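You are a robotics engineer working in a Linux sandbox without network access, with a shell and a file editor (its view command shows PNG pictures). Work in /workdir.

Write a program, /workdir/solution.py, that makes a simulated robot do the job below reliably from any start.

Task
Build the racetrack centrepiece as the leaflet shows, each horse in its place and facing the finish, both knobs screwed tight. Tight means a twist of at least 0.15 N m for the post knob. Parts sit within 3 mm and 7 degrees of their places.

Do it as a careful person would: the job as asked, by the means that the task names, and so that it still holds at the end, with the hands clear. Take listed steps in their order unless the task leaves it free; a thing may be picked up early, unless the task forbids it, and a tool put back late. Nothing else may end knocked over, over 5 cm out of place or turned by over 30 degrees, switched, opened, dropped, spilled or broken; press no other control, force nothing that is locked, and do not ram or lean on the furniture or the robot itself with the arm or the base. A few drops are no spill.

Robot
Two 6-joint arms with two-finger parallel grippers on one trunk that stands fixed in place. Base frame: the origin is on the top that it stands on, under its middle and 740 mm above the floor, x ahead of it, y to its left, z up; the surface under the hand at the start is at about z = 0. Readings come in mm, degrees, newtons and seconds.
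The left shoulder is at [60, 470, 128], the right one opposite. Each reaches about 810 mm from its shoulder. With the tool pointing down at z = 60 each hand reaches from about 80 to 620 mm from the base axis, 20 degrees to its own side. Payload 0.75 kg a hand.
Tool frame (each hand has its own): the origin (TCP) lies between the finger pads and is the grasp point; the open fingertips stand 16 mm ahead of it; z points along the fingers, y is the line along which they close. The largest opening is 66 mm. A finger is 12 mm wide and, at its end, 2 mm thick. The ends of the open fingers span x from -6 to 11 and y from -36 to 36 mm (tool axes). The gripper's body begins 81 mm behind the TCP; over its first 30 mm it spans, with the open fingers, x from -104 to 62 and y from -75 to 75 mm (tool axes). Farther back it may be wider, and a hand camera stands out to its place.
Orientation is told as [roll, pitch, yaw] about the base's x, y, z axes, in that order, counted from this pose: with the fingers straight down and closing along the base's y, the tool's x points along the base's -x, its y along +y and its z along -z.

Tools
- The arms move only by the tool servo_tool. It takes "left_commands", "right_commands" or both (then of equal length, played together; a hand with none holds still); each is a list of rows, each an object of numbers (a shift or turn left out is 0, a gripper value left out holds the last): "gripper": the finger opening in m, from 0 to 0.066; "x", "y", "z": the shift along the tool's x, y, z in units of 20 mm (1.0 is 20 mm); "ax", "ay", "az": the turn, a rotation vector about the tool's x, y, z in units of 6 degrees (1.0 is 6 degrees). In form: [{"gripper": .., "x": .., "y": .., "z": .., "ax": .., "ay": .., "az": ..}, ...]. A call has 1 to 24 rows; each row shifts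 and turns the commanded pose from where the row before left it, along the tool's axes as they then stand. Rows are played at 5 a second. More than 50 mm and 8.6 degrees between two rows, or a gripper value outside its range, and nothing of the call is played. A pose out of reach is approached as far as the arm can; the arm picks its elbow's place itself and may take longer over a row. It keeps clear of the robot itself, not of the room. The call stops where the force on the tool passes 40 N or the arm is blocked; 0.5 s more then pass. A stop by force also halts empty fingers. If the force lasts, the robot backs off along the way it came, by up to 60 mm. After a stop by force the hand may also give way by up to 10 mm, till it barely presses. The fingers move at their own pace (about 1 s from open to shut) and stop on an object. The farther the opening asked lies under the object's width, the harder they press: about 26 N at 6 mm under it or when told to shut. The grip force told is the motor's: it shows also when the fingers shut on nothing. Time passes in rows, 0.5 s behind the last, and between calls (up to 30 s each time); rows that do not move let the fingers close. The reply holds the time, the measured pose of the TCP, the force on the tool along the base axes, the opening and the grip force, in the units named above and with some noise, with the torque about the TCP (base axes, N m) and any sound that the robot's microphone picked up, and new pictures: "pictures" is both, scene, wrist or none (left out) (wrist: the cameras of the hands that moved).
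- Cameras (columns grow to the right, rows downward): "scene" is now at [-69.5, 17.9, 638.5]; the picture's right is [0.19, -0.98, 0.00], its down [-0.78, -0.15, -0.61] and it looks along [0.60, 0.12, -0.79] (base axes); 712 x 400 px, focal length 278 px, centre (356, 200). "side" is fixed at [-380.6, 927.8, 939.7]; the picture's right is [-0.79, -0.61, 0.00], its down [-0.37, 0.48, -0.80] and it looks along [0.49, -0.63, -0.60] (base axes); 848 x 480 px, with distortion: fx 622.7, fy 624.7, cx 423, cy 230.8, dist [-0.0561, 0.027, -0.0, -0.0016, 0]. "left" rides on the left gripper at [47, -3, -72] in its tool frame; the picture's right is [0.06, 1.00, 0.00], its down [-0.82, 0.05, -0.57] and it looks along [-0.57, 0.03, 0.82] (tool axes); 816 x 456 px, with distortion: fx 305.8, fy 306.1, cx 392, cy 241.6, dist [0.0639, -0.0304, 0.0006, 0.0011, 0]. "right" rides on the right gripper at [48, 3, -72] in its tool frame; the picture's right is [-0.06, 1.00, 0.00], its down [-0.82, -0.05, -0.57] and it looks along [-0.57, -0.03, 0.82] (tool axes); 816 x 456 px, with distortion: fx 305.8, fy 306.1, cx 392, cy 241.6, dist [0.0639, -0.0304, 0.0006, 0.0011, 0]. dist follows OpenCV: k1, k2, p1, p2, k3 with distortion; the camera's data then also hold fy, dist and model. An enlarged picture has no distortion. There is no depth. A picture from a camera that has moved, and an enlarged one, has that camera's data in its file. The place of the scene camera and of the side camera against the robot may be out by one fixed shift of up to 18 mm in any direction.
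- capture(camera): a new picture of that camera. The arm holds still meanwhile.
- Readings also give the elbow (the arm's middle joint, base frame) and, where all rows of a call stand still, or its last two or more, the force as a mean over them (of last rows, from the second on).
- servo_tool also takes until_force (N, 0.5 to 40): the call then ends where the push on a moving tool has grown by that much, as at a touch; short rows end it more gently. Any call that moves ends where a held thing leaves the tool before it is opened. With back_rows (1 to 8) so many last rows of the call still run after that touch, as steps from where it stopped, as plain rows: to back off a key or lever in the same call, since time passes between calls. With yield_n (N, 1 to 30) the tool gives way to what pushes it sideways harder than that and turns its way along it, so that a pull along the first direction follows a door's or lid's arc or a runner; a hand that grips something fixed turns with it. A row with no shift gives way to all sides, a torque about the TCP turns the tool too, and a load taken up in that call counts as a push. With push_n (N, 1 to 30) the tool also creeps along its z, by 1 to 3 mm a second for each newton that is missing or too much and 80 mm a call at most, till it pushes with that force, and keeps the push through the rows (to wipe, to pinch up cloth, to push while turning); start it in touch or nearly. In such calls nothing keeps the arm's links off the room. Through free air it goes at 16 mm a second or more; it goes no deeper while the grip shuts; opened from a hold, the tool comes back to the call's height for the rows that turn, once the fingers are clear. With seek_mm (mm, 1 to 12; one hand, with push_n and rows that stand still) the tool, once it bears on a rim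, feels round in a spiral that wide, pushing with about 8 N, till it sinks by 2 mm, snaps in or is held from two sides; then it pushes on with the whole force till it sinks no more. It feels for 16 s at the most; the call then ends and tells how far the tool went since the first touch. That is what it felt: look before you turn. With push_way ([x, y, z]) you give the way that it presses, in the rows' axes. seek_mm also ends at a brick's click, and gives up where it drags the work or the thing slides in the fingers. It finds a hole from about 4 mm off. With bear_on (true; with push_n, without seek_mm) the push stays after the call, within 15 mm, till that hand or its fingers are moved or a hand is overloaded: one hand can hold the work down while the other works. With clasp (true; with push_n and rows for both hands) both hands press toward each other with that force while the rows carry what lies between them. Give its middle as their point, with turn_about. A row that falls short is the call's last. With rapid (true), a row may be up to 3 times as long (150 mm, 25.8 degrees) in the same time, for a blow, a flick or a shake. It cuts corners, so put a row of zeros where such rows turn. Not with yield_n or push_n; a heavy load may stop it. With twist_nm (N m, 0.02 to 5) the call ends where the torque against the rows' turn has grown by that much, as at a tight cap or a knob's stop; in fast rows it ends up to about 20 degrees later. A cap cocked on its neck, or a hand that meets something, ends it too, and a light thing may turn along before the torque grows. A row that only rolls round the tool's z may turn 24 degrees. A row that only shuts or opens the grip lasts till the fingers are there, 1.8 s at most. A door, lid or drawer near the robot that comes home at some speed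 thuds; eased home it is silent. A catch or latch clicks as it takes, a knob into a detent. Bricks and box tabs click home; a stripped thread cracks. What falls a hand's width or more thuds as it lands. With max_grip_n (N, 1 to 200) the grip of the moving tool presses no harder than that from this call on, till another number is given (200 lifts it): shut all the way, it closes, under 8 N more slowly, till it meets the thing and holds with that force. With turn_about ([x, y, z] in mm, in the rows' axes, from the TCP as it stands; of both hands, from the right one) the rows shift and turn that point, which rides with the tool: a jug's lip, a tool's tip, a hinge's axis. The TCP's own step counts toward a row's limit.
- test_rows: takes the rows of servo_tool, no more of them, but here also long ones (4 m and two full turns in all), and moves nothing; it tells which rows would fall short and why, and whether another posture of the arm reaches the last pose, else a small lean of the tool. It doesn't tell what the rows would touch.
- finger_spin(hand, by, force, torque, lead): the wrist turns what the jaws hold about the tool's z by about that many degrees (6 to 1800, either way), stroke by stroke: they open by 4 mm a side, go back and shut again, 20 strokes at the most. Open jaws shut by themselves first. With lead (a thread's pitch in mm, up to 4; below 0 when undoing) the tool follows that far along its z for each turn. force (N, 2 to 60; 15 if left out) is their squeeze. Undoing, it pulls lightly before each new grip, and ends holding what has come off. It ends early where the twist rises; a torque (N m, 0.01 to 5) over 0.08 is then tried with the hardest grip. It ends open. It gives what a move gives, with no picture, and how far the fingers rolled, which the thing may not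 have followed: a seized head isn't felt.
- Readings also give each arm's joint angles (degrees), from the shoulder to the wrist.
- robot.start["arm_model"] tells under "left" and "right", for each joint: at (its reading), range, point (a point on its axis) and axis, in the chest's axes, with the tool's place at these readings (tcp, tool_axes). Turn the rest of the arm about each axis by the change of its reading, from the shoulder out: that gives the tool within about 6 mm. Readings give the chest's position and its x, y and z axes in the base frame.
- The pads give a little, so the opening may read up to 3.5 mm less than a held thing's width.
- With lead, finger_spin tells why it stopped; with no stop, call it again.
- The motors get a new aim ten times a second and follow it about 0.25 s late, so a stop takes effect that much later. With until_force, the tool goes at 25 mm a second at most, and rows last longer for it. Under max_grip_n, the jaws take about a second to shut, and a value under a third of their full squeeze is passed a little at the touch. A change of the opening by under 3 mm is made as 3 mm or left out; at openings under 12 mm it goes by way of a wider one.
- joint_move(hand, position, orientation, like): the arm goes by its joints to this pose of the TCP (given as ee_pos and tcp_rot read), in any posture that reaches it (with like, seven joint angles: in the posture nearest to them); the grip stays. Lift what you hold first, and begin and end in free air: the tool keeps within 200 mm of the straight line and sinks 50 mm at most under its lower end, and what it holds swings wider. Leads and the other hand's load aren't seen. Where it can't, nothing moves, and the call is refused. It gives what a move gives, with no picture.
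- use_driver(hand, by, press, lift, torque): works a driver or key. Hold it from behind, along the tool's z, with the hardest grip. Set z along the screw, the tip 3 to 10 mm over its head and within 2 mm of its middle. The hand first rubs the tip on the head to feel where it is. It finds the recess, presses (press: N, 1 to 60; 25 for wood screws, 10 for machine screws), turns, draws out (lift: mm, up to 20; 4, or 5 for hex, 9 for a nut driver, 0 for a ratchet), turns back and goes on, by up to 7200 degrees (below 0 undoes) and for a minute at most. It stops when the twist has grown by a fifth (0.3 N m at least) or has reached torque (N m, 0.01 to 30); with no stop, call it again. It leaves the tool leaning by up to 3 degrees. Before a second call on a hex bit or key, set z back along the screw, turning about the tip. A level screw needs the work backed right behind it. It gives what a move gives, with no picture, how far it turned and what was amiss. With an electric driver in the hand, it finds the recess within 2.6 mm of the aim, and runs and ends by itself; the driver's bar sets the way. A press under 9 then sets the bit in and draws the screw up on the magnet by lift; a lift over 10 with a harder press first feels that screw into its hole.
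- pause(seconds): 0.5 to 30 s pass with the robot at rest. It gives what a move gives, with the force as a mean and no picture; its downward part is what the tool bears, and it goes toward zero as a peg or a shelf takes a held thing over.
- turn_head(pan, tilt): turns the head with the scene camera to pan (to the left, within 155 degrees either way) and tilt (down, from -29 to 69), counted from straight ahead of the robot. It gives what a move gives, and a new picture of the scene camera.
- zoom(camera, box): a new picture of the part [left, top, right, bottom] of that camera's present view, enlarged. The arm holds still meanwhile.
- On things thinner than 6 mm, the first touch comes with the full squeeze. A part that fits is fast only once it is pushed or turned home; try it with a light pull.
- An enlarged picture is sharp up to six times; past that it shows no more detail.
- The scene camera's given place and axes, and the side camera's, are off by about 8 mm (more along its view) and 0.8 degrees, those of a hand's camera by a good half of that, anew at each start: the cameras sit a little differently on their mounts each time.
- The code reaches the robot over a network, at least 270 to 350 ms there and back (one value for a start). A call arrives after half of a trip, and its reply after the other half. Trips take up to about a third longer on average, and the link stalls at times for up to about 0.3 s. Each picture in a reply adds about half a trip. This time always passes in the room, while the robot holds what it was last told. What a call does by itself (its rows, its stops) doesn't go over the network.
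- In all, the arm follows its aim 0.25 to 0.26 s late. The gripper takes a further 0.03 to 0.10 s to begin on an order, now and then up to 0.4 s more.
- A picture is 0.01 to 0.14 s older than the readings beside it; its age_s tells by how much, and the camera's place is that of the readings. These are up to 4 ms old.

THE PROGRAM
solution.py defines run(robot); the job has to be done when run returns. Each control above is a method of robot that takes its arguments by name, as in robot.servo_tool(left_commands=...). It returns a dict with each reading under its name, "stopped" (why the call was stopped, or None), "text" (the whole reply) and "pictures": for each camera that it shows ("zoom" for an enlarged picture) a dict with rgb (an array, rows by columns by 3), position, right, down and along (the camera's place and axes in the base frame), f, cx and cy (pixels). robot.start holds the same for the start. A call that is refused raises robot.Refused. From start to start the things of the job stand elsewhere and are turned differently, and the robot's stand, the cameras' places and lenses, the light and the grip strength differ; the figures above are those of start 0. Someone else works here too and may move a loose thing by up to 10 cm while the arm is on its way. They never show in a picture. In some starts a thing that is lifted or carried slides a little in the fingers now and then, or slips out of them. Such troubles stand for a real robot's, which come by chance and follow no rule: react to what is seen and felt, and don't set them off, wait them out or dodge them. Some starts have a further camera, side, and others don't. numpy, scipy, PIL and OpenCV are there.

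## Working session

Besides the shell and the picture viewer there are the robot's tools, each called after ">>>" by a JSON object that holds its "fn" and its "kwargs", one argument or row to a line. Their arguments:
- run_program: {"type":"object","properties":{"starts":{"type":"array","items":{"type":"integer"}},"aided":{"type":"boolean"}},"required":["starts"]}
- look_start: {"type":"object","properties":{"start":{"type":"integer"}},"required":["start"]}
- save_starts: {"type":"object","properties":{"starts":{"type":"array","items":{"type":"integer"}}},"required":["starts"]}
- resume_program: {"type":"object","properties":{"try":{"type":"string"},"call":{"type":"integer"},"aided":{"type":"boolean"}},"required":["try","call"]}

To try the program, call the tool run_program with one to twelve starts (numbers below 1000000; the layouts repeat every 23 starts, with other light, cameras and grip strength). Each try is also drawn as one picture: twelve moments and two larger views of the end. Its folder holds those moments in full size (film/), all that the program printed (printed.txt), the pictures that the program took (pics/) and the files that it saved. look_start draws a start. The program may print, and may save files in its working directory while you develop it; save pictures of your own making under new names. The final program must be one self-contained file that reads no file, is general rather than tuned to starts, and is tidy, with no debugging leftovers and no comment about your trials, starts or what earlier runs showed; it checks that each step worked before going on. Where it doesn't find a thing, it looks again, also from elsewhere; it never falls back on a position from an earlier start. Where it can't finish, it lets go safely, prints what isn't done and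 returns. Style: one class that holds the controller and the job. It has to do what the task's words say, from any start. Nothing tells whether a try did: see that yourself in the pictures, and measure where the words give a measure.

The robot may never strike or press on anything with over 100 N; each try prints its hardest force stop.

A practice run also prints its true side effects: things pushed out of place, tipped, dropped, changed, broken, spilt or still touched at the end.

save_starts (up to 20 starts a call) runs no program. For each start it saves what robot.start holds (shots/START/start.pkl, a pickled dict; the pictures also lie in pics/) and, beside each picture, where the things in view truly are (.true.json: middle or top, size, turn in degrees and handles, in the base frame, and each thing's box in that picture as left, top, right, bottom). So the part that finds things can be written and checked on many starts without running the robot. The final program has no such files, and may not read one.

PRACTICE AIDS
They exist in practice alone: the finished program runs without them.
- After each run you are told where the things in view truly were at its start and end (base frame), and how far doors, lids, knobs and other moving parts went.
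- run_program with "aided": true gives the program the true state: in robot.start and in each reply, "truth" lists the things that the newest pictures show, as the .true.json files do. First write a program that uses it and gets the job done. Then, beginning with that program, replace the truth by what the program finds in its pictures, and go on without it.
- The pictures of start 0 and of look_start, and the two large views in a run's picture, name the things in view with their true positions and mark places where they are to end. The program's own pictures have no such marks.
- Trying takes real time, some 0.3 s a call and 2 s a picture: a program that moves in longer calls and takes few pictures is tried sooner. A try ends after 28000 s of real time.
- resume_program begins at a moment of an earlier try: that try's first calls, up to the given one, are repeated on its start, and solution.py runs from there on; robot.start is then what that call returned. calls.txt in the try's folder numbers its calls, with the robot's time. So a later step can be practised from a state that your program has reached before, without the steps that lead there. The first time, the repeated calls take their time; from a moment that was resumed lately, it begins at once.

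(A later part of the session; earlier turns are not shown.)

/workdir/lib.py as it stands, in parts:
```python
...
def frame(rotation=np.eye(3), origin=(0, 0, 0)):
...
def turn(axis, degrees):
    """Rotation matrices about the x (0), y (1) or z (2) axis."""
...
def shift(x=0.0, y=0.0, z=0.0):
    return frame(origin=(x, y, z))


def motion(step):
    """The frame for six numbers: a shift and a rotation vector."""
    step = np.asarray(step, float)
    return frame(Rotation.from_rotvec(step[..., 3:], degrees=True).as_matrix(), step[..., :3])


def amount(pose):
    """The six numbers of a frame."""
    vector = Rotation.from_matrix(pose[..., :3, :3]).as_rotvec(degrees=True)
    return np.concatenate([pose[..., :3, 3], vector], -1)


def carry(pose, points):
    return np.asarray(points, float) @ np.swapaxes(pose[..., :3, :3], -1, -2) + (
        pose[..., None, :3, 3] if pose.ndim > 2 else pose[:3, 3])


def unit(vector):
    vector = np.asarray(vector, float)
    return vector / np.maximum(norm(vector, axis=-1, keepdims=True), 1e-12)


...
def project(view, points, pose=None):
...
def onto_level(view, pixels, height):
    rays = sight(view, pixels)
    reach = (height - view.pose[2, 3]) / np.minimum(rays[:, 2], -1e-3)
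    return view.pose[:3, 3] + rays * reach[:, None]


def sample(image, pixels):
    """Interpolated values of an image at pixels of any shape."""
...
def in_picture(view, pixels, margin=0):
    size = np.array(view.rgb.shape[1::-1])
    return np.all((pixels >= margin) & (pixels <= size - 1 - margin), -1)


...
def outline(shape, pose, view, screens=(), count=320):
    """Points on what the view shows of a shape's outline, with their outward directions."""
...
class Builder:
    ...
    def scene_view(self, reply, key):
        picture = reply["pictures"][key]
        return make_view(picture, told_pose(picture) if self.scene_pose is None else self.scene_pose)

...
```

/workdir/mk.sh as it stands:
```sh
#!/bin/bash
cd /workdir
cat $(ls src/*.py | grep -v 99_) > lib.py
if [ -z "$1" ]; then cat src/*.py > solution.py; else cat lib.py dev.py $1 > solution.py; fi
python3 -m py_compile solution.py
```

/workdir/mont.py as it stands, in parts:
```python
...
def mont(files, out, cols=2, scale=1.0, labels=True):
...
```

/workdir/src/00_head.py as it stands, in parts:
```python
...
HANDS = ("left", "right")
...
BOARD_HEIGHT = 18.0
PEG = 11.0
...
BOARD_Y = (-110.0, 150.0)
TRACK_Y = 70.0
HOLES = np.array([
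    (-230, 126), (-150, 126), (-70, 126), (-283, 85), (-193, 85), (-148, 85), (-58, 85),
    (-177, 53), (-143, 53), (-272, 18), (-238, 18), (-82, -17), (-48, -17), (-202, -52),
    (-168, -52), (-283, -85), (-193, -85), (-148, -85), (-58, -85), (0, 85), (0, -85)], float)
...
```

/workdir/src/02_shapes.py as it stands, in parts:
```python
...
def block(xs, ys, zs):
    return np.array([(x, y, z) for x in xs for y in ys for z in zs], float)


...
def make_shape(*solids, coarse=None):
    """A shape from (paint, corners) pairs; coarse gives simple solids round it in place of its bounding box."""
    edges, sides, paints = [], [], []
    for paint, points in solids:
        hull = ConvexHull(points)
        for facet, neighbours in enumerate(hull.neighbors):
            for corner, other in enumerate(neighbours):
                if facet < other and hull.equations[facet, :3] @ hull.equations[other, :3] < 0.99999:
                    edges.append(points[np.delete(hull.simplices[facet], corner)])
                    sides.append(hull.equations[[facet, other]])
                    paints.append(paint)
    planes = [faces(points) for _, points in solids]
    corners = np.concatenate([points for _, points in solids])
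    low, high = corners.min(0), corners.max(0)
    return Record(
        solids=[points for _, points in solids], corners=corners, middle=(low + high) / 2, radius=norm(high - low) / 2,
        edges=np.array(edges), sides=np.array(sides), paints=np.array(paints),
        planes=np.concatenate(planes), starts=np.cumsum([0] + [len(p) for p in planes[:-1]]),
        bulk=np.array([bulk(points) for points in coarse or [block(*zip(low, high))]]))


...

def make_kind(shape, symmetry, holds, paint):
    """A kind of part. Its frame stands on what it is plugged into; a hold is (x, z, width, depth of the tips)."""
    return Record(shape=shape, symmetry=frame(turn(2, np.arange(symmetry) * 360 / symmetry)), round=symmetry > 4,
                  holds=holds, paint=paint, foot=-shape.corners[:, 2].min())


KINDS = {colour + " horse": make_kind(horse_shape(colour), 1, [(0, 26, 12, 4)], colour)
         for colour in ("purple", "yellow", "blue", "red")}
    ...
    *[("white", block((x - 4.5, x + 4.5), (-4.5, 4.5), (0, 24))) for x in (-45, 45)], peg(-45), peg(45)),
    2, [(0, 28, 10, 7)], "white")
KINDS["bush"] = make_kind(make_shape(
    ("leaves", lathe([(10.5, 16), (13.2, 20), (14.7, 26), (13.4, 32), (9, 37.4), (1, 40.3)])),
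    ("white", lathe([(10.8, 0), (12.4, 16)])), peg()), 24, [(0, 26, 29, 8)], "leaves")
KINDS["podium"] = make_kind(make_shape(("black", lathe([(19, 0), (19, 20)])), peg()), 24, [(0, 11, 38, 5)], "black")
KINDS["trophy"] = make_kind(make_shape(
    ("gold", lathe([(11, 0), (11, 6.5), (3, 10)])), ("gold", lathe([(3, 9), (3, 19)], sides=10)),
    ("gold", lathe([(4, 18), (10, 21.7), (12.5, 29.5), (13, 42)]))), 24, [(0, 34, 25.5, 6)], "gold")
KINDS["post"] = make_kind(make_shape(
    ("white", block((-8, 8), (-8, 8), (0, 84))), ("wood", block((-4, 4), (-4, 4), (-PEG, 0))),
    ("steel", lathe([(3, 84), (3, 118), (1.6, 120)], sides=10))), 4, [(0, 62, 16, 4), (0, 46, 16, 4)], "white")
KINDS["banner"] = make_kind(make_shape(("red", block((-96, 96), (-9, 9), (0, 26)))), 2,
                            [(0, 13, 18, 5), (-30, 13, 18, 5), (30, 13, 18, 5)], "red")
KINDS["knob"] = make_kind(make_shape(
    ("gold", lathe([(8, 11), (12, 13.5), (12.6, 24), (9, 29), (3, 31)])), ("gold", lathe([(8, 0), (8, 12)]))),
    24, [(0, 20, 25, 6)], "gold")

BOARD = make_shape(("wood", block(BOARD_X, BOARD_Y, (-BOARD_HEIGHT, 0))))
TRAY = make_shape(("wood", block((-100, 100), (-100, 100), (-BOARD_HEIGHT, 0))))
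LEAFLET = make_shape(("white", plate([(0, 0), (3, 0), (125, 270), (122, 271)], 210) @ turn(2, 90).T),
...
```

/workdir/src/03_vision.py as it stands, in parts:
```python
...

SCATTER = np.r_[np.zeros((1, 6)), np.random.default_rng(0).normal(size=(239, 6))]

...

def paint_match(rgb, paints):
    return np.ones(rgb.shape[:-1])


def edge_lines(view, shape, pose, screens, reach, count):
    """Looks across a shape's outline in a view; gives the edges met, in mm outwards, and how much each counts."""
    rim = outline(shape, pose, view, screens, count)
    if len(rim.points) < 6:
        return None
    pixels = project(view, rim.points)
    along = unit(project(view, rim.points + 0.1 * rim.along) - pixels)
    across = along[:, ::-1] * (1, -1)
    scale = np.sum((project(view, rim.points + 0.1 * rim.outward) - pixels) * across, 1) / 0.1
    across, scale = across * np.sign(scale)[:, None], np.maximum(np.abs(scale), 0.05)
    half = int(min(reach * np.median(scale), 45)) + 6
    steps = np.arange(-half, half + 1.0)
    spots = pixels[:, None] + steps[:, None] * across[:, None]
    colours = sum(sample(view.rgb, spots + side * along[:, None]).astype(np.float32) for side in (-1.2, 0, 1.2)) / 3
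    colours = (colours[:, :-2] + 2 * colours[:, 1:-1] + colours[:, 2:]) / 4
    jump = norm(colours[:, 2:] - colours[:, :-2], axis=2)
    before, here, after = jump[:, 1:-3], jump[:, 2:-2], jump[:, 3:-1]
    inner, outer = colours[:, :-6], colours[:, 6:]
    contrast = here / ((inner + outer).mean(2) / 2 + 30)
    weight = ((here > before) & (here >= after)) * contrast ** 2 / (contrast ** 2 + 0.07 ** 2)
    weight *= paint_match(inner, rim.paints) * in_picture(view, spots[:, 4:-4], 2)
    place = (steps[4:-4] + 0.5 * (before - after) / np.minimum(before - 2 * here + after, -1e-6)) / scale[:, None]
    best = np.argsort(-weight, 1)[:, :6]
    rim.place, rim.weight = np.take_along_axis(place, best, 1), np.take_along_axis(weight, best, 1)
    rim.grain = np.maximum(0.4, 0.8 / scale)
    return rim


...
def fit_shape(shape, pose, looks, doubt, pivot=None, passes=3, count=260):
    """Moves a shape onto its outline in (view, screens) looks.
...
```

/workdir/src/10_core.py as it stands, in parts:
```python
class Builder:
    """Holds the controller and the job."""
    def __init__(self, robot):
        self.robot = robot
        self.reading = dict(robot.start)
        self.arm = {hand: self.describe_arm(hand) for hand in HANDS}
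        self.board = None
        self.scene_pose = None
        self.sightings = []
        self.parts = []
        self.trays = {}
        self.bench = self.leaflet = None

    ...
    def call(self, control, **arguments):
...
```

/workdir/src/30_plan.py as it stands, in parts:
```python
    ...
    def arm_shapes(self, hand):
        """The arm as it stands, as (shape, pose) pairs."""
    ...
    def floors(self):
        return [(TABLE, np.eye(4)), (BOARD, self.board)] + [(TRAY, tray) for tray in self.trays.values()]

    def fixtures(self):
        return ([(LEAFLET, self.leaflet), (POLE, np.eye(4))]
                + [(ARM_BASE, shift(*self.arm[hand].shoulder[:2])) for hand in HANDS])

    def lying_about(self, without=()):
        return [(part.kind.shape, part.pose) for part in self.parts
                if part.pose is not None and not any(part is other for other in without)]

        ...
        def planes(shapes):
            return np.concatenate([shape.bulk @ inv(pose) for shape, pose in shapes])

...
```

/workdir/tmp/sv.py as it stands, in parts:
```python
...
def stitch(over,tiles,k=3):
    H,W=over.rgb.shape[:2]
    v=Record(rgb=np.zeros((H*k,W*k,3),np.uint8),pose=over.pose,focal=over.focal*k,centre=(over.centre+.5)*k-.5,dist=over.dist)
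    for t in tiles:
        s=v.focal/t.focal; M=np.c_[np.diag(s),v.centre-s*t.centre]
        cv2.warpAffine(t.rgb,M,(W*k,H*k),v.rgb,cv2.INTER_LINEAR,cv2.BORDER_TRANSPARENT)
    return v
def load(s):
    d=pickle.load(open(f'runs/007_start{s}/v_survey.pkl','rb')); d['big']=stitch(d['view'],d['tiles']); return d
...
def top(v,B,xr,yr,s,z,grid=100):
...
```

```bash
cd /workdir && cat dev.py exp/common.py exp/e5.py exp/e6.py tmp/sv.py tmp/ov.py; ls runs; ls start0/pics
```

```text
import pickle, time, os, sys, traceback
np.set_printoptions(precision=2, suppress=True, linewidth=200)
class Dev(Builder):
    def __init__(self, robot):
        self.log = []; self.t0 = time.time(); self.ncall = 0
        super().__init__(robot)
    def call(self, control, **kw):
        t = time.time()
        r = super().call(control, **kw)
        self.ncall += 1
        d = {k: v for k, v in r.items() if k != 'pictures'}
        d['pictures'] = {k: {a: b for a, b in v.items() if a != 'rgb'} for k, v in r.get('pictures', {}).items()}
        d['real'] = time.time() - t
        d['aim'] = {h: self.arm[h].aim.copy() for h in HANDS}
        self.log.append((control, kw, d))
        for l in r['text'].split('\n'):
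            if 'out of reach' in l or 'leant' in l or 'sound' in l.lower(): print('NOTE', self.ncall, l[:200])
        if r.get('stopped'): print('STOP', self.ncall, control, r['stopped'])
        return r
    def state(self):
        return {k: v for k, v in self.__dict__.items() if k not in ('robot', 'log', 'reading', 't0')}
    def checkpoint(self, name):
        pickle.dump(self.state(), open(f'state_{name}.pkl', 'wb')); print('CHECKPOINT', name, 'call', self.ncall, 't', self.reading['t'])
    def restore(self, path):
        self.__dict__.update(pickle.load(open(path, 'rb')))
    def save(self):
        pickle.dump(self.log, open('log.pkl', 'wb')); print('real %.0f' % (time.time() - self.t0), 'cpu %.0f' % time.process_time())
def run(robot):
    global OUT
    OUT = sys.stdout; sys.stdout = open('log.txt', 'w', buffering=1)
    b = Dev(robot)
    try: main(b)
    except Exception: traceback.print_exc(file=sys.stdout); print('CRASH', traceback.format_exc()[-300:], file=OUT)
    b.save(); sys.stdout = OUT
NAMES={'track fence':'fence','finish post':'post','finish banner':'banner','rose bush':'bush','podium':'podium','gold trophy':'trophy','post knob':'knob'}
def kname(t): return NAMES.get(t['name'],t['name'].replace('race',''))
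def tpose(t):
    k=KINDS[kname(t)]
    return frame(turn(2,t['yaw'])@turn(1,t['tilt']),t['centre'])@shift(*-k.shape.middle)
def setup(b):
    for h in HANDS: b.wake(h)
    b.find_board()
    for h in HANDS: b.calibrate(h)
    r=b.solve_calibration(); print(len(b.sightings), 'board',amount(b.board)); print(r.x[4:].reshape(2,-1)); print('rms',np.std(r.fun[len(r.x):]))
    b.bench=b.board.copy(); b.leaflet=b.board@shift(-160,175,-18)
    b.checkpoint('cal')
def dump(b,name,view,**kw):
    pickle.dump(dict(view=view,**kw),open(f'v_{name}.pkl','wb'))
def wzoom(b,h,v,pts):
    px=project(v,pts); size=np.array(v.rgb.shape[1::-1]); half=np.clip((np.ptp(px,axis=0)/size).max(),1/6,1)*size/2
    mid=np.clip((px.min(0)+px.max(0))/2,half,size-half)
    r=b.call('zoom',camera=h,box=[int(e) for e in np.r_[mid-half,mid+half]]); p=r['pictures']['zoom']
    return make_view(p,v.pose)
def truth(b,name,near=None):
    L=[t for t in b.reading['truth'] if name in t['name']]
    return None if not L else L[0] if near is None else min(L,key=lambda t:norm(np.array(t['centre'][:2])-near[:2]))
def tstr(t): return None if t is None else (t['centre'],t['yaw'],t['tilt'])
def main(b):
    setup(b)
    H,W=b.overview.rgb.shape[:2]
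    tiles=[]
    xs=np.round(np.linspace(0,W,4)).astype(int); ys=np.round(np.linspace(0,H,4)).astype(int)
    for j in range(3):
        for i in range(3):
            tiles.append(b.scene_view(b.call('zoom',camera='scene',box=[int(xs[i]),int(ys[j]),int(xs[i+1]),int(ys[j+1])]),'zoom'))
    over=b.scene_view(b.call('capture',camera='scene'),'scene')
    dump(b,'survey',over,tiles=tiles,board=b.board,truth=b.reading.get('truth'),wrist={h:b.wrist_view(h) for h in HANDS})
    print(len(b.sightings),amount(b.board).round(1),file=OUT)
def main(b):
    T0=b.robot.start['truth']
    setup(b)
    b.parts=[Record(kind=KINDS[kname(t)],name=kname(t),pose=tpose(t),t=t) for t in T0]
    done=set()
    for p in b.parts:
        if p.name in done or 'horse' in p.name and p.name!='blue horse': continue
        done.add(p.name)
        c=np.array(p.t['centre']); h='left' if c[1]>0 else 'right'
        b.park(OTHER[h]); dist=max(190,p.kind.shape.radius*3.2)
        for k,sl in enumerate(((80,74,68,62,55),(78,70,62,55),(35,),(0,))):
            for s in sl:
                Q,R=b.viewpoints(h,c,dist,(s,))
                if k==1 and len(Q): m=angle_between(R*(1,1,0),first*(1,1,0))>50; Q,R=Q[m],R[m]
                scr=[(q.kind.shape,q.pose,10) for q in b.parts if q is not p]
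                ok=[i for i in range(len(Q)) if in_sight(c-R[i]*dist,c[None],scr)[0]]
                if ok: break
            else: print('no view',p.name,k); continue
            if k==0: first=R[ok[0]]
            t=time.process_time()
            try: r=b.travel(h,Q[ok[0]],rest=1,picture=True)
            except Trouble as e: print(e); continue
            v=b.wrist_view(h,r); rad=p.kind.shape.radius+12
            z=wzoom(b,h,v,c+rad*np.array([v.pose[:3,1],-v.pose[:3,1]]))
            dump(b,f'{p.name}_{k}',z,full=v,t=p.t,tool=b.tool(h)); print(p.name,k,s,Q[ok[0]],'cpu %.1f'%(time.process_time()-t),b.reading['t'])
    for h in HANDS: b.park(h)
    for p in b.parts: dump(b,f's_{p.name}',b.scene_zoom(carry(p.pose,p.kind.shape.corners),1.3),t=p.t)
    dump(b,'leaflet',b.scene_zoom(carry(b.leaflet,LEAFLET.corners),1.3),board=b.board)
    print(len(b.sightings),amount(b.board).round(1),file=OUT)
import sys,pickle,cv2,json,glob; sys.path.insert(0,'.')
from lib import *
from mont import mont
np.set_printoptions(precision=2,suppress=True,linewidth=200)
def stitch(over,tiles,k=3):
    H,W=over.rgb.shape[:2]
    v=Record(rgb=np.zeros((H*k,W*k,3),np.uint8),pose=over.pose,focal=over.focal*k,centre=(over.centre+.5)*k-.5,dist=over.dist)
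    for t in tiles:
        s=v.focal/t.focal; M=np.c_[np.diag(s),v.centre-s*t.centre]
        cv2.warpAffine(t.rgb,M,(W*k,H*k),v.rgb,cv2.INTER_LINEAR,cv2.BORDER_TRANSPARENT)
    return v
def load(s):
    d=pickle.load(open(f'runs/007_start{s}/v_survey.pkl','rb')); d['big']=stitch(d['view'],d['tiles']); return d
def truth(s):
    T={}
    for f in glob.glob(f'shots/{s%23}/pics/*.true.json'):
        for t in json.load(open(f))['things']: T[(t['name'],tuple(t['centre']))]=t
    return list(T.values())
def top(v,B,xr,yr,s,z,grid=100):
    U,V=np.meshgrid(np.arange(xr[0],xr[1],1/s),np.arange(yr[1],yr[0],-1/s))
    P=np.stack([U,V,0*U+z],-1); uv=project(v,carry(B,P.reshape(-1,3))).reshape(U.shape+(2,)).astype(np.float32)
    im=cv2.remap(v.rgb[:,:,::-1],uv,None,cv2.INTER_LINEAR).copy()
    for x in range(int(np.ceil(xr[0]/grid))*grid,int(xr[1]),grid):
        X=int((x-xr[0])*s); im[:,X]=im[:,X]*0.6+np.array([100,100,0]); cv2.putText(im,str(x),(X+1,10),0,.33,(0,255,255),1)
    for y in range(int(np.ceil(yr[0]/grid))*grid,int(yr[1]),grid):
        Y=min(int((yr[1]-y)*s),im.shape[0]-1); im[Y]=im[Y]*0.6+np.array([100,100,0]); cv2.putText(im,str(y),(1,Y-1),0,.33,(0,255,255),1)
    return im
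if __name__=='__main__':
    ims=[]
    for s in (23,25,26,28,29,31):
        d=load(s); print(s,d['view'].rgb.shape,[(t.rgb.shape,t.focal,t.centre) for t in d['tiles'][:2]])
        ims.append(top(d['big'],d['board'],(-900,750),(-480,480),0.6,-19))
    mont(ims,'tmp/a.png',2)
import sys; sys.path.insert(0,'tmp'); sys.path.insert(0,'.')
from sv import *
def draw(view,items,screens=(),box=None,scale=1,gain=1,pad=14,count=320,size=None):
    """items: (shape,pose[,colour]); crop round the first item unless box given"""
    if box is None:
        px=project(view,carry(items[0][1],items[0][0].corners)); lo=px.min(0)-pad; hi=px.max(0)+pad
        H,W=view.rgb.shape[:2]; box=np.r_[np.clip(lo,0,(W-8,H-8)),np.clip(hi,8,(W,H))].astype(int)
    if size: scale=min(size[0]/(box[2]-box[0]),size[1]/(box[3]-box[1]))
    im=view.rgb[box[1]:box[3],box[0]:box[2],::-1]
    if gain!=1: im=(255*np.clip(im/255*gain,0,1)**0.8).astype(np.uint8)
    im=cv2.resize(im,None,fx=scale,fy=scale,interpolation=cv2.INTER_CUBIC)
    for it in items:
        o=outline(it[0],it[1],view,screens if len(it)<4 else (),count)
        for p in (project(view,o.points)-box[:2]+.5)*scale-.5: cv2.circle(im,(int(round(p[0])),int(round(p[1]))),0 if scale<2.5 else 1,it[2] if len(it)>2 else (255,255,0),-1)
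    return im
NAMES={'track fence':'fence','finish post':'post','finish banner':'banner','rose bush':'bush','podium':'podium','gold trophy':'trophy','post knob':'knob'}
def kname(t): return NAMES.get(t['name'],t['name'].replace('race',''))
def tpose(t):
    k=KINDS[kname(t)]
    return frame(turn(2,t['yaw'])@turn(1,t['tilt']),t['centre'])@shift(*-k.shape.middle)
002_start0
003_start0
004_start0
004_start3
005_start0
006_start0
006_start2
006_start5
006_start8
007_start23
007_start24
007_start25
007_start26
007_start27
007_start28
007_start29
007_start30
007_start31
007_start32
007_start33
007_start34
008_start23
008_start32
000_left.json
000_left.png
000_right.json
000_right.png
000_scene.json
000_scene.png
000_side.json
000_side.png
```

View /workdir/start0/pics/000_side.png

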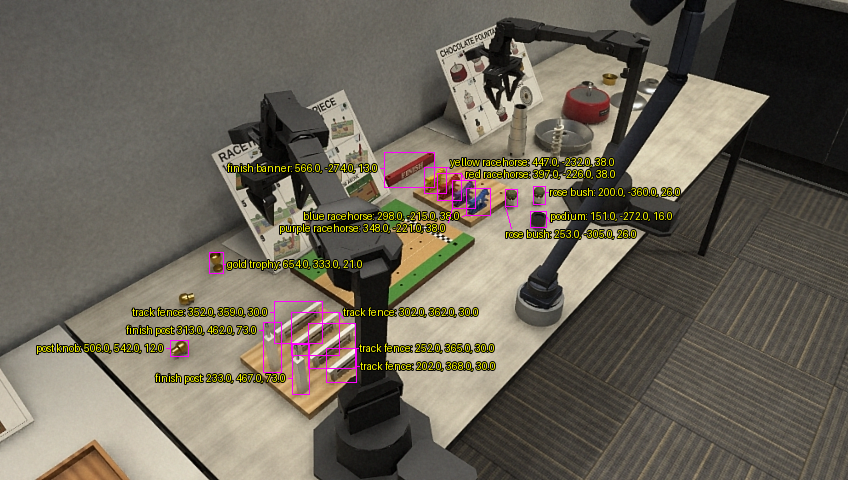

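```bash
cd /workdir && python3 -c "
import sys; sys.path.insert(0,'tmp')
from ov import *
d=load(26); cv2.imwrite('tmp/a.png',cv2.resize(d['big'].rgb[:,:,::-1],None,fx=0.75,fy=0.75,interpolation=cv2.INTER_AREA))
F=pickle.load(open('tmp/fit.pkl','rb'))
for s in F:
    d=load(s); B=d['board']
    print(s,amount(B)[[0,1,5]].round(0),' '.join('%s(%d,%d%s)'%(n[:4],*p[:2,3],'L' if p[2,2]<.5 else '') for n,p,sc,t in F[s] if n not in ('yellow horse','purple horse')))
"
```

```text
23 [347. -68. -94.] fenc(210,365) fenc(259,361) fenc(309,357) fenc(359,354) red (394,-230) blue(295,-217) post(243,463) post(322,457) bann(561,-280) bush(248,-305) bush(194,-359) podi(147,-269) trop(660,323) knob(516,549L)
24 [350. -48. -94.] fenc(242,361) fenc(291,360) fenc(341,358) fenc(391,357) red (425,-206) blue(325,-200) post(270,461) post(350,458) bann(616,-306) bush(609,-378L) bush(117,-304) podi(224,-287) trop(512,525) knob(356,553L)
25 [ 333. -149.  -86.] fenc(237,262) fenc(286,261) fenc(326,268) fenc(386,258) red (387,-285) blue(287,-275) post(265,362) post(344,359) bann(574,-345) bush(125,-223) bush(415,-504) podi(49,-284) trop(364,448) knob(470,350L)
26 [357.  67. -93.] fenc(258,498) fenc(308,501) fenc(357,504) fenc(407,507) red (380,-66) blue(280,-74) post(277,600) post(357,604) bann(608,-229) bush(88,-26) bush(128,-190) podi(66,-212) trop(563,528) knob(627,436L)
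27 [ 332. -123.  -88.] fenc(228,302) fenc(278,303) fenc(328,303) fenc(377,305) red (352,-277) blue(253,-279) post(252,403) post(332,404) bann(536,-308) bush(181,-352) bush(541,-438) podi(313,-497) trop(549,303) knob(475,264L)
28 [ 357. -135.  -87.] fenc(204,330) fenc(251,316) fenc(299,302) fenc(354,293) red (314,-300) blue(214,-299) post(256,420) post(333,397) bann(551,-363) bush(127,-139) bush(404,-520) podi(358,-404) trop(461,398) knob(561,392L)
29 [ 308. -168.  -92.] fenc(169,318) fenc(211,290) fenc(257,267) fenc(307,230) red (320,-323) blue(221,-320) post(247,388) post(313,343) bann(583,-349) bush(102,-267) bush(442,-304) podi(472,-387) trop(448,443) knob(524,375L)
30 [ 320. -132.  -94.] fenc(273,290) fenc(323,289) fenc(373,287) fenc(423,285) red (374,-268) blue(274,-267) post(303,390) post(382,387) bann(527,-334) bush(46,-83) bush(103,-333) podi(374,-486) trop(96,205) knob(541,294L)
31 [251. -76. -88.] fenc(187,353) fenc(237,350) fenc(286,345) fenc(336,341) red (264,-224) blue(165,-232) post(220,451) post(300,445) bann(509,-331) bush(546,-262) bush(137,-328) podi(461,-223) trop(415,319) knob(210,524L)
32 [ 315. -122.  -92.] fenc(205,387) fenc(245,360) fenc(290,339) fenc(346,321) red (340,-256) blue(240,-256) post(264,462) post(337,429) bann(551,-330) bush(278,-460) bush(526,-439) podi(125,-349) trop(508,458) knob(438,293L)
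33 [ 331. -111.  -87.] fenc(226,315) fenc(276,317) fenc(349,331) fenc(376,323) red (356,-264) blue(257,-269) post(246,416) post(326,420) bann(610,-372) bush(336,-544L) bush(191,-236) podi(499,-301) trop(522,260) knob(90,243L)
```

View /workdir/tmp/a.png

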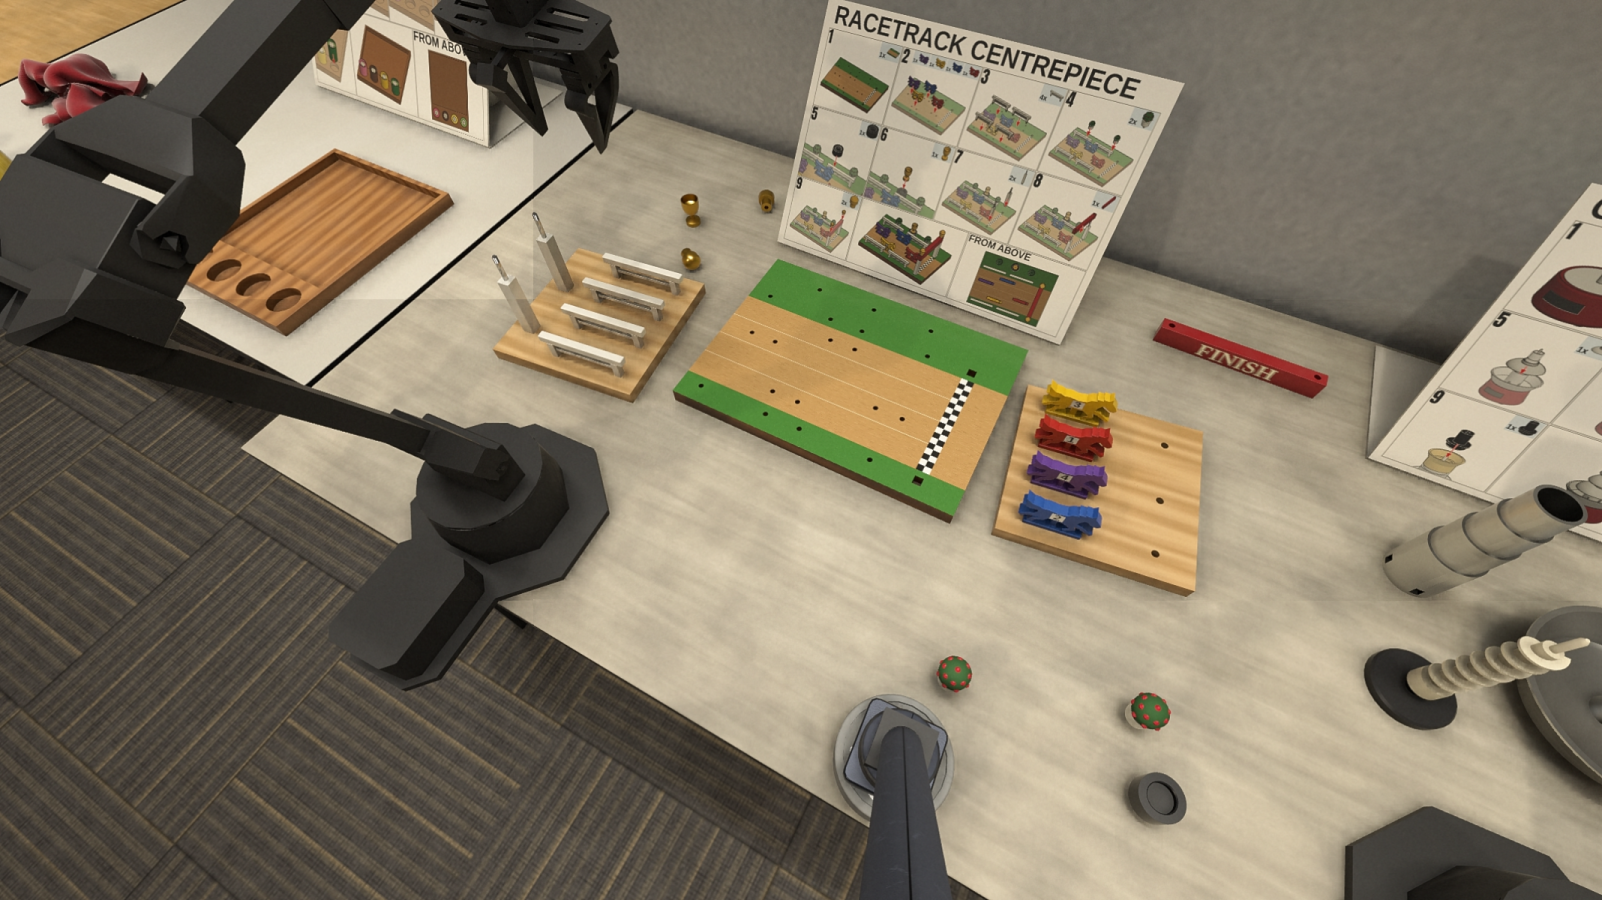

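```bash
cd /workdir && cat mont.py && cat > tmp/t6.py <<'E'
import sys; sys.path.insert(0,'tmp')
from ov import *
ims=[]
for s in (23,26,29,31):
    d=load(s); B=d['board']
    ims.append(top(d['big'],B,(-660,330),(-230,230),0.8,0,100))
mont(ims,'tmp/a.png',2)
for s in (23,32):
    d=pickle.load(open(f'runs/008_start{s}/v_leaflet.pkl','rb')); v=d['view']; print(v.rgb.shape)
    cv2.imwrite(f'tmp/lf{s}.png',v.rgb[:,:,::-1])
E
python3 tmp/t6.py
```

```text
import sys, cv2, numpy as np
def mont(files, out, cols=2, scale=1.0, labels=True):
    ims=[cv2.imread(f) if isinstance(f,str) else f for f in files]
    ims=[cv2.resize(i,None,fx=scale,fy=scale,interpolation=cv2.INTER_AREA if scale<1 else cv2.INTER_CUBIC) if scale!=1 else i for i in ims]
    h=max(i.shape[0] for i in ims); w=max(i.shape[1] for i in ims)
    rows=(len(ims)+cols-1)//cols
    M=np.zeros((rows*h,cols*w,3),np.uint8)
    for k,i in enumerate(ims):
        i=i.copy()
        if labels and isinstance(files[k],str): cv2.putText(i,'/'.join(files[k].split('/')[-3:]).replace('pics/','')[-34:],(4,14),0,0.45,(0,255,255),1)
        M[k//cols*h:k//cols*h+i.shape[0],k%cols*w:k%cols*w+i.shape[1]]=i
    cv2.imwrite(out,M)
if __name__=='__main__':
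    mont(sys.argv[4:],sys.argv[1],int(sys.argv[2]),float(sys.argv[3]))
(400, 712, 3)
(400, 712, 3)
```

View /workdir/tmp/a.png

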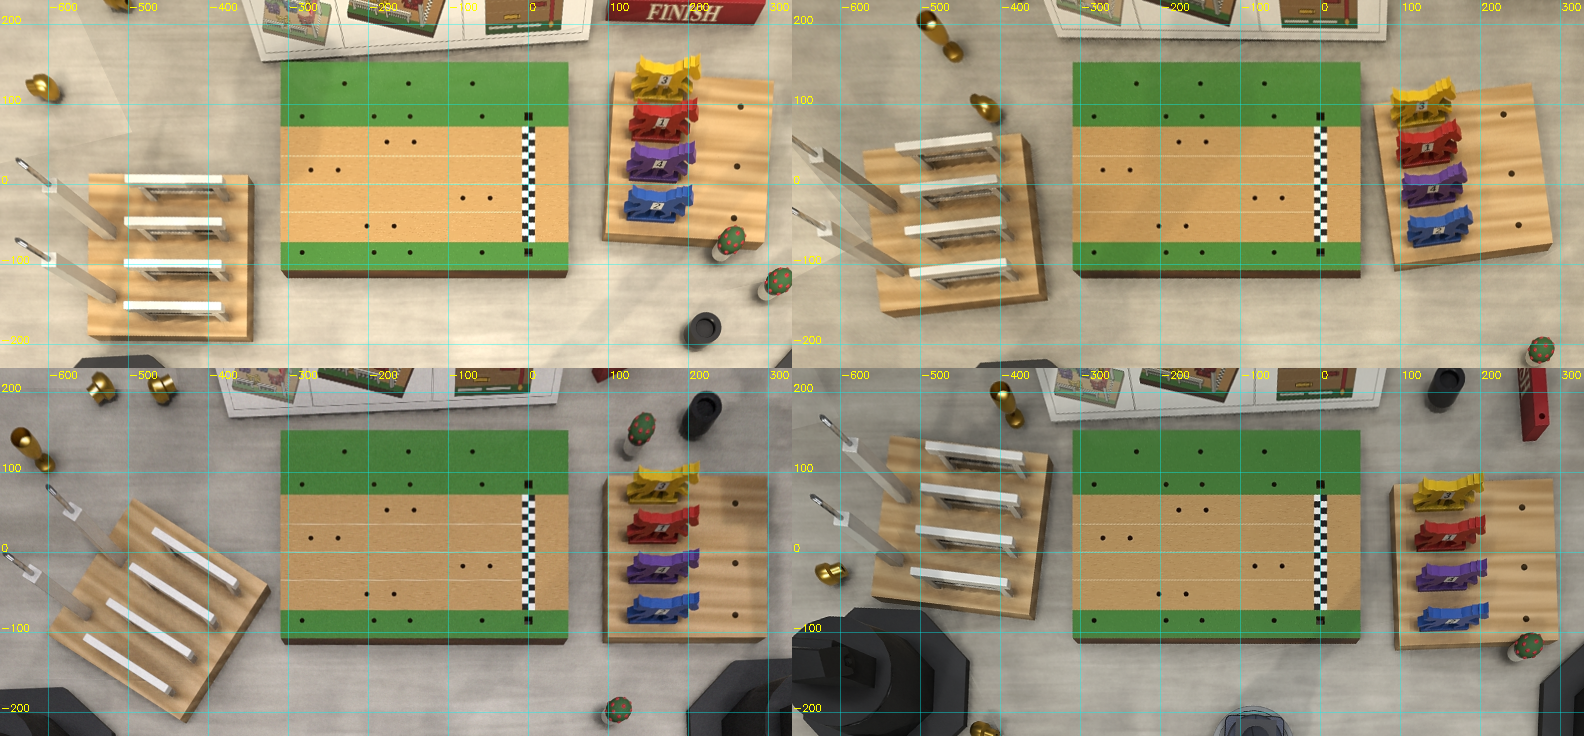

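```bash
cd /workdir && python3 - <<'E'
import re
p='src/02_shapes.py'; s=open(p).read()
old=s[s.index('def make_kind'):s.index('KINDS = {colour')]
new='''def make_kind(shape, symmetry, holds, paint, rests=()):
    """A kind of part, whose frame stands on what it is plugged into.

    A hold is (x, z, width, depth of the fingertips); a rest is an (axis, angle) by which the part can lie turned."""
    coloured = np.concatenate([points for points, own in zip(shape.solids, shape.coats) if own == paint])
    spots = np.random.default_rng(0).uniform(coloured.min(0), coloured.max(0), (900, 3))
    depth = np.maximum.reduceat(spots @ shape.planes[:, :3].T + shape.planes[:, 3], shape.starts, 1)
    return Record(shape=shape, symmetry=frame(turn(2, np.arange(symmetry) * 360 / symmetry)), round=symmetry > 4,
                  holds=holds, paint=paint, foot=-shape.corners[:, 2].min(),
                  core=spots[depth[:, np.array(shape.coats) == paint].min(1) < 0][:60],
                  rests=[turn(axis, angle) for axis, angle in ((0, 0), *rests)])


'''
s=s.replace(old,new)
s=s.replace("solids=[points for _, points in solids], corners=corners, middle=(low + high) / 2, radius=norm(high - low) / 2,",
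 "solids=[points for _, points in solids], coats=[paint for paint, _ in solids],\n        corners=corners, middle=(low + high) / 2, radius=norm(high - low) / 2,")
s=s.replace('[(0, 26, 12, 4)], colour)','[(0, 26, 12, 4)], colour, [(0, 88.5), (0, -88.5)])')
s=s.replace('2, [(0, 28, 10, 7)], "white")','2, [(0, 28, 10, 7)], "white", [(0, 90), (0, 180)])')
s=s.replace('24, [(0, 26, 29, 8)], "leaves")','24, [(0, 26, 29, 8)], "leaves", [(1, 82)])')
s=s.replace('24, [(0, 11, 38, 5)], "black")','24, [(0, 11, 38, 5)], "black",\n                            [(1, 32.5), (1, 180), (1, 90)])')
s=s.replace('24, [(0, 34, 25.5, 6)], "gold")','24, [(0, 34, 25.5, 6)], "gold",\n    [(1, 87), (1, 180)])')
s=s.replace('(0, 46, 16, 4)], "white")','(0, 46, 16, 4)], "white",\n    [(1, 90)])')
s=s.replace('(30, 13, 18, 5)], "red")','(30, 13, 18, 5)], "red", [(0, 90)])')
s=s.replace('24, [(0, 20, 25, 6)], "gold")','24, [(0, 20, 25, 6)], "gold", [(1, 93), (1, 73)])')
s=s.replace('TRAY = make_shape(("wood", block((-100, 100), (-100, 100), (-BOARD_HEIGHT, 0))))','TRAY = make_kind(make_shape(("wood", block((-100, 100), (-100, 100), (-BOARD_HEIGHT, 0)))), 4, [], "wood")')
open(p,'w').write(s)
p='src/30_plan.py'; s=open(p).read()
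s=s.replace("(TRAY, tray) for tray in self.trays.values()","(TRAY.shape, tray) for tray in self.trays")
open(p,'w').write(s)
p='src/10_core.py'; s=open(p).read()
s=s.replace("self.trays = {}","self.trays = []")
open(p,'w').write(s)
p='src/03_vision.py'; s=open(p).read()
s=s.replace('''def paint_match(rgb, paints):
    return np.ones(rgb.shape[:-1])
''','''def paint_match(rgb, paint):
    """From 0 to 1, how well colours agree with a paint."""
    hue, saturation, value = np.moveaxis(cv2.cvtColor(rgb.astype(np.float32) / 255, cv2.COLOR_RGB2HSV), -1, 0)
    (middle, spread), *ranges = PAINTS[paint]
    match = np.clip((spread - np.abs((hue - middle + 180) % 360 - 180)) / 8 + 0.5, 0, 1)
    for level, (low, high) in zip((saturation, value), ranges):
        match *= np.clip(np.minimum(level - low, high - level) / 0.1 + 0.5, 0, 1)
    return match
''')
s=s.replace('''    weight *= paint_match(inner, rim.paints) * in_picture(view, spots[:, 4:-4], 2)
''','''    weight *= in_picture(view, spots[:, 4:-4], 2)
    for paint in set(rim.paints):
        weight[rim.paints == paint] *= 0.45 + 0.55 * paint_match(inner[rim.paints == paint], paint)
''')
s=s.replace('''SCATTER = ''','''# Hue (middle, spread), saturation (least, most) and value (least, most).
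PAINTS = {
    "red": ((0, 18), (0.35, 2), (0.08, 2)), "blue": ((222, 24), (0.3, 2), (0.1, 2)),
    "purple": ((285, 36), (0.24, 2), (0.08, 2)), "yellow": ((46, 11), (0.62, 2), (0.25, 2)),
    "gold": ((40, 14), (0.45, 2), (0.08, 2)), "leaves": ((105, 50), (0.25, 2), (0.06, 0.62)),
    "grass": ((110, 35), (0.3, 2), (0.15, 2)), "wood": ((30, 14), (0.32, 0.75), (0.2, 2)),
    "black": ((0, 200), (-1, 0.5), (-1, 0.36)), "white": ((0, 200), (-1, 0.36), (0.3, 2)),
    "steel": ((0, 200), (-1, 2), (-1, 2))}
SCATTER = ''')
s+='''
def paint_map(view, paint, known):
    """Where a view shows a paint outside the known (shape, pose) pairs."""
    rgb = cv2.GaussianBlur(view.rgb, (0, 0), 0.8)
    found = paint_match(rgb, paint)
    if paint in ("white", "leaves"):
        ground = cv2.medianBlur(rgb, int(view.focal[0] / 40) * 2 + 31).astype(np.float32)
        found *= np.clip(norm(rgb - ground, axis=2) / (ground.mean(2) + 30) / 0.12 - 0.7, 0, 1)
    for shape, pose in known:
        for solid in shape.solids:
            corners = carry(pose, solid)
            corners = corners[carry(inv(view.pose), corners)[:, 2] > 5]
            if len(corners) > 2:
                cv2.fillConvexPoly(found, cv2.convexHull(project(view, corners).clip(-9999, 9999).astype(np.int32)), 0)
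    return found


def resting(kind, rest, place, floor):
    """The pose of a part that is turned by rest and lies on a floor with its middle over a place."""
    height = floor - (kind.shape.corners @ rest.T)[:, 2].min()
    return frame(rest, np.r_[np.asarray(place)[:2] - (rest @ kind.shape.middle)[:2], height])


def placings(kind, view, found, seed, floor, pluggable):
    """Poses near a point in which a part would cover the most of a paint map, the likeliest first."""
    span = max(kind.shape.radius / 3, 6)
    shifts = np.stack(np.meshgrid(*[np.linspace(-span, span, int(span / 2.5) * 2 + 1)] * 2, 0), -1).reshape(-1, 3)
    options = [(rest, floor) for rest in kind.rests] + [(kind.rests[0], floor - kind.foot)] * pluggable
    trials = []
    for rest, level in options:
        pose = resting(kind, rest, (0, 0), level)
        centre = carry(pose, kind.core.mean(0))
        pose = shift(-centre[0], -centre[1]) @ pose
        place = onto_level(view, project(view, seed), centre[2])[0] * (1, 1, 0)
        sweep = 360 / len(kind.symmetry) if abs(rest[2, 2]) > 0.99 else 360
        poses = frame(turn(2, np.arange(0, sweep, min(400 / kind.shape.radius, 24))), place) @ pose
        cover = sample(found, project(view, carry(poses, kind.core)[:, None] + shifts[:, None])).mean(2)
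        middling = cover - 0.002 * norm(shifts, axis=1)
        best = np.argsort(-middling.max(1))[:15 if kind.round else 4]
        trials += [(cover[k].max(), shift(*shifts[middling[k].argmax()]) @ poses[k]) for k in best]
    most = max(cover for cover, _ in trials)
    return [pose for cover, pose in sorted(trials, key=lambda trial: -trial[0]) if cover > max(0.3, 0.8 * most)]
'''
open(p,'w').write(s)
E
cat > src/40_find.py <<'E'

    # ------------------------------------------------------------ finding the parts

    def panorama(self):
        """The scene camera's whole view, put together from nine enlargements."""
        whole = self.scene_view(self.call("capture", camera="scene"), "scene")
        height, width = whole.rgb.shape[:2]
        view = Record(rgb=cv2.resize(whole.rgb, None, fx=3, fy=3), pose=whole.pose, dist=whole.dist,
                      focal=whole.focal * 3, centre=whole.centre * 3 + 1)
        columns, rows = (np.round(np.linspace(0, size, 4)).astype(int).tolist() for size in (width, height))
        for top, bottom in zip(rows, rows[1:]):
            for left, right in zip(columns, columns[1:]):
                tile = self.scene_view(self.call("zoom", camera="scene", box=[left, top, right, bottom]), "zoom")
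                gain = whole.rgb[top:bottom, left:right].mean((0, 1)) / tile.rgb.mean((0, 1))
                scale = view.focal / tile.focal
                cv2.warpAffine((tile.rgb * gain).clip(0, 255).astype(np.uint8),
                               np.c_[np.diag(scale), view.centre - scale * tile.centre],
                               view.rgb.shape[1::-1], view.rgb, cv2.INTER_LINEAR, cv2.BORDER_TRANSPARENT)
        return view

    def floor_at(self, points):
        """The height of the table, the board or a tray under points."""
        height = np.zeros(np.shape(points)[:-1])
        for shape, pose in self.floors()[1:]:
            local = carry(inv(pose), points)[..., :2]
            over = np.all((local > shape.corners.min(0)[:2]) & (local < shape.corners.max(0)[:2]), -1)
            height = np.where(over, BOARD_HEIGHT, height)
        return height

    def screens(self, view, without=()):
        """All that may hide something in a view, as (shape, pose, margin)."""
        shapes = [(shape, pose, 1.0) for shape, pose in self.lying_about(without)]
        shapes += [(shape, pose, 0.0) for shape, pose in self.fixtures()]
        for hand in HANDS:
            palm, tips, *links = self.arm_shapes(hand)
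            own = norm(carry(palm[1], self.arm[hand].mount[:3, 3]) - view.pose[:3, 3]) < 20
            shapes += [(*tips, 1.0)] if own else [(*tips, 2.0), (*palm, 4.0)] + [(*link, 0.0) for link in links]
        return shapes

    def search(self, kind, view, near=None, within=150.0, without=()):
        """Fits of a kind of part to the unexplained patches of its paint in a view, the best first."""
        screens = self.screens(view, without)
        known = [screen[:2] for screen in screens] + [(BOARD, self.board)] * (kind is TRAY)
        found = paint_map(view, kind.paint, known)
        grid = np.stack(np.meshgrid(np.arange(*WORK_X, 3.0), np.arange(*WORK_Y, 3.0), 0), -1)[:, :, 0]
        grid = carry(self.bench, grid)
        grid[..., 2] = self.floor_at(grid) + 14
        pixels = project(view, grid)
        seen = in_picture(view, pixels) & (unit(grid - view.pose[:3, 3]) @ view.pose[:3, 2] > 0.5)
        if near is not None:
            seen &= norm(grid[..., :2] - near[:2], axis=-1) < within
        density = cv2.GaussianBlur(sample(found, pixels) * seen, (0, 0), kind.shape.radius / 9)
        window = np.ones((int(kind.shape.radius / 4) * 2 + 1,) * 2, np.uint8)
        peaks = (density >= cv2.dilate(density, window)) & (density > 0.13)
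        fits = []
        for seed in grid[peaks][np.argsort(-density[peaks])[:10]]:
            floor = float(self.floor_at(seed))
            trials = [self.fit_resting(kind, pose, [(view, screens)], 3.0, passes=2, count=110)
                      for pose in placings(kind, view, found, seed, floor, floor > 0 and kind.foot == PEG)[:16]]
            if trials:
                best = self.fit_resting(kind, max(trials, key=lambda fit: fit.score).pose, [(view, screens)], 1.5)
                best.cover = sample(found, project(view, carry(best.pose, kind.core))).mean()
                fits.append(best)
        return sorted(fits, key=lambda fit: -fit.score)

    @staticmethod
    def fit_resting(kind, pose, looks, slack, **options):
        """Fits a part that rests on something level."""
        yaw = 0 if kind.round and abs(pose[2, 2]) > 0.99 else np.degrees(slack / kind.shape.radius) * 1.3
        return fit_shape(kind.shape, pose, looks, (slack, slack, 1.0, 0, 0, yaw), **options)
E
python3 - <<'E'
p='/workdir/src/00_head.py'; s=open(p).read()
s=s.replace("TRACK_Y = 70.0\n","TRACK_Y = 70.0\nWORK_X = (-760.0, 570.0)\nWORK_Y = (-410.0, 385.0)\n")
open(p,'w').write(s)
E
./mk.sh exp/e5.py
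cat >> tmp/ov.py <<'E'
class FakeRobot:
    def __init__(s,n): s.start=pickle.load(open(f'shots/{n}/start.pkl','rb'))
def offline(s):
    b=Builder(FakeRobot(s%23)); st=pickle.load(open(f'runs/007_start{s}/state_cal.pkl','rb')); b.__dict__.update(st)
    log=pickle.load(open(f'runs/007_start{s}/log.pkl','rb'))
    for c,kw,r in log: b.reading.update(r)
    b.parts=[]; b.trays=[]; b.bench=b.board.copy(); b.leaflet=b.board@shift(-160,175,-18)
    d=pickle.load(open(f'runs/007_start{s}/v_survey.pkl','rb')); over=d['view']
    H,W=over.rgb.shape[:2]; xs=np.round(np.linspace(0,W,4)).astype(int); ys=np.round(np.linspace(0,H,4)).astype(int)
    for k,t in enumerate(d['tiles']):
        j,i=divmod(k,3); g=over.rgb[ys[j]:ys[j+1],xs[i]:xs[i+1]].mean((0,1))/t.rgb.mean((0,1)); t.rgb=(t.rgb*g).clip(0,255).astype(np.uint8)
    return b,stitch(over,d['tiles'])
E
cat > tmp/t7.py <<'E'
import sys,time; sys.path.insert(0,'tmp')
from ov import *
F=pickle.load(open('tmp/fit.pkl','rb'))
for s in map(int,sys.argv[1:]):
    b,v=offline(s); t0=time.time()
    fits=b.search(TRAY,v); print(s,'tray',[(amount(inv(b.board)@f.pose)[[0,1,2,5]].round(0).tolist(),round(f.score,2),round(f.cover,2)) for f in fits],'%.1f'%(time.time()-t0))
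    b.trays=[f.pose for f in fits[:2]]
    for name,k in KINDS.items():
        t0=time.time(); fits=b.search(k,v)
        T=[p for n,p,sc,t in F[s] if n==name]
        out=[]
        for f in fits[:6]:
            c=carry(f.pose,k.shape.middle); e=min(norm(c-carry(p,k.shape.middle)) for p in T)
            out.append('%.2f/%.2f/%.1f%s:%s'%(f.score,f.cover,f.share,'' if f.pose[2,2]>.99 else 'L','%.0f'%e if e<20 else '(%d,%d)'%tuple(c[:2])))
        print('  ',name[:6],'%.1fs'%(time.time()-t0),' '.join(out))
E
python3 tmp/t7.py 23 29
```

```text
23 tray [([240.0, 39.0, -1.0, 105.0], 0.0, np.float32(0.76)), ([-444.0, -89.0, -1.0, 94.0], 0.0, np.float32(0.87))] 0.5Traceback (most recent call last):
  File "/workdir/tmp/t7.py", line 9, in <module>
    t0=time.time(); fits=b.search(k,v)
                         ~~~~~~~~^^^^^
  File "/workdir/lib.py", line 1123, in search
    for pose in placings(kind, view, found, seed, floor, floor > 0 and kind.foot == PEG)[:16]]
                ~~~~~~~~^^^^^^^^^^^^^^^^^^^^^^^^^^^^^^^^^^^^^^^^^^^^^^^^^^^^^^^^^^^^^^^^
  File "/workdir/lib.py", line 512, in placings
    options = [(rest, floor) for rest in kind.rests] + [(kind.rests[0], floor - kind.foot)] * pluggable
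                                                       ~~~~~~~~~~~~~~~~~~~~~~~~~~~~~~~~~~~~~^~~~~~~~~~~
TypeError: can't multiply sequence by non-int of type 'numpy.bool'
```

```bash
cd /workdir && sed -i 's/floor > 0 and kind.foot == PEG)/bool(floor > 0 and kind.foot == PEG))/' src/40_find.py && ./mk.sh exp/e5.py && cat > tmp/t8.py <<'E'
import sys,time; sys.path.insert(0,'tmp')
from ov import *
b,v=offline(23)
P=b.board@motion([200,30,0,0,0,-3]); sc=b.screens(v)
for k in range(len(sc)+1):
    o=outline(TRAY.shape,P,v,sc[:k]); print(k,len(o.points),end='; ')
f=b.fit_resting(TRAY,P,[(v,sc)],3.); print(f.score,amount(inv(b.board)@f.pose))
E
python3 tmp/t8.py
```

```text
0 320; 1 320; 2 0; 3 0; 4 0; 5 0; 6 0; 7 0; 8 0; 9 0; 10 0; 11 0; 12 0; 0.0 [200.  30.   0.   0.   0.  -3.]
```

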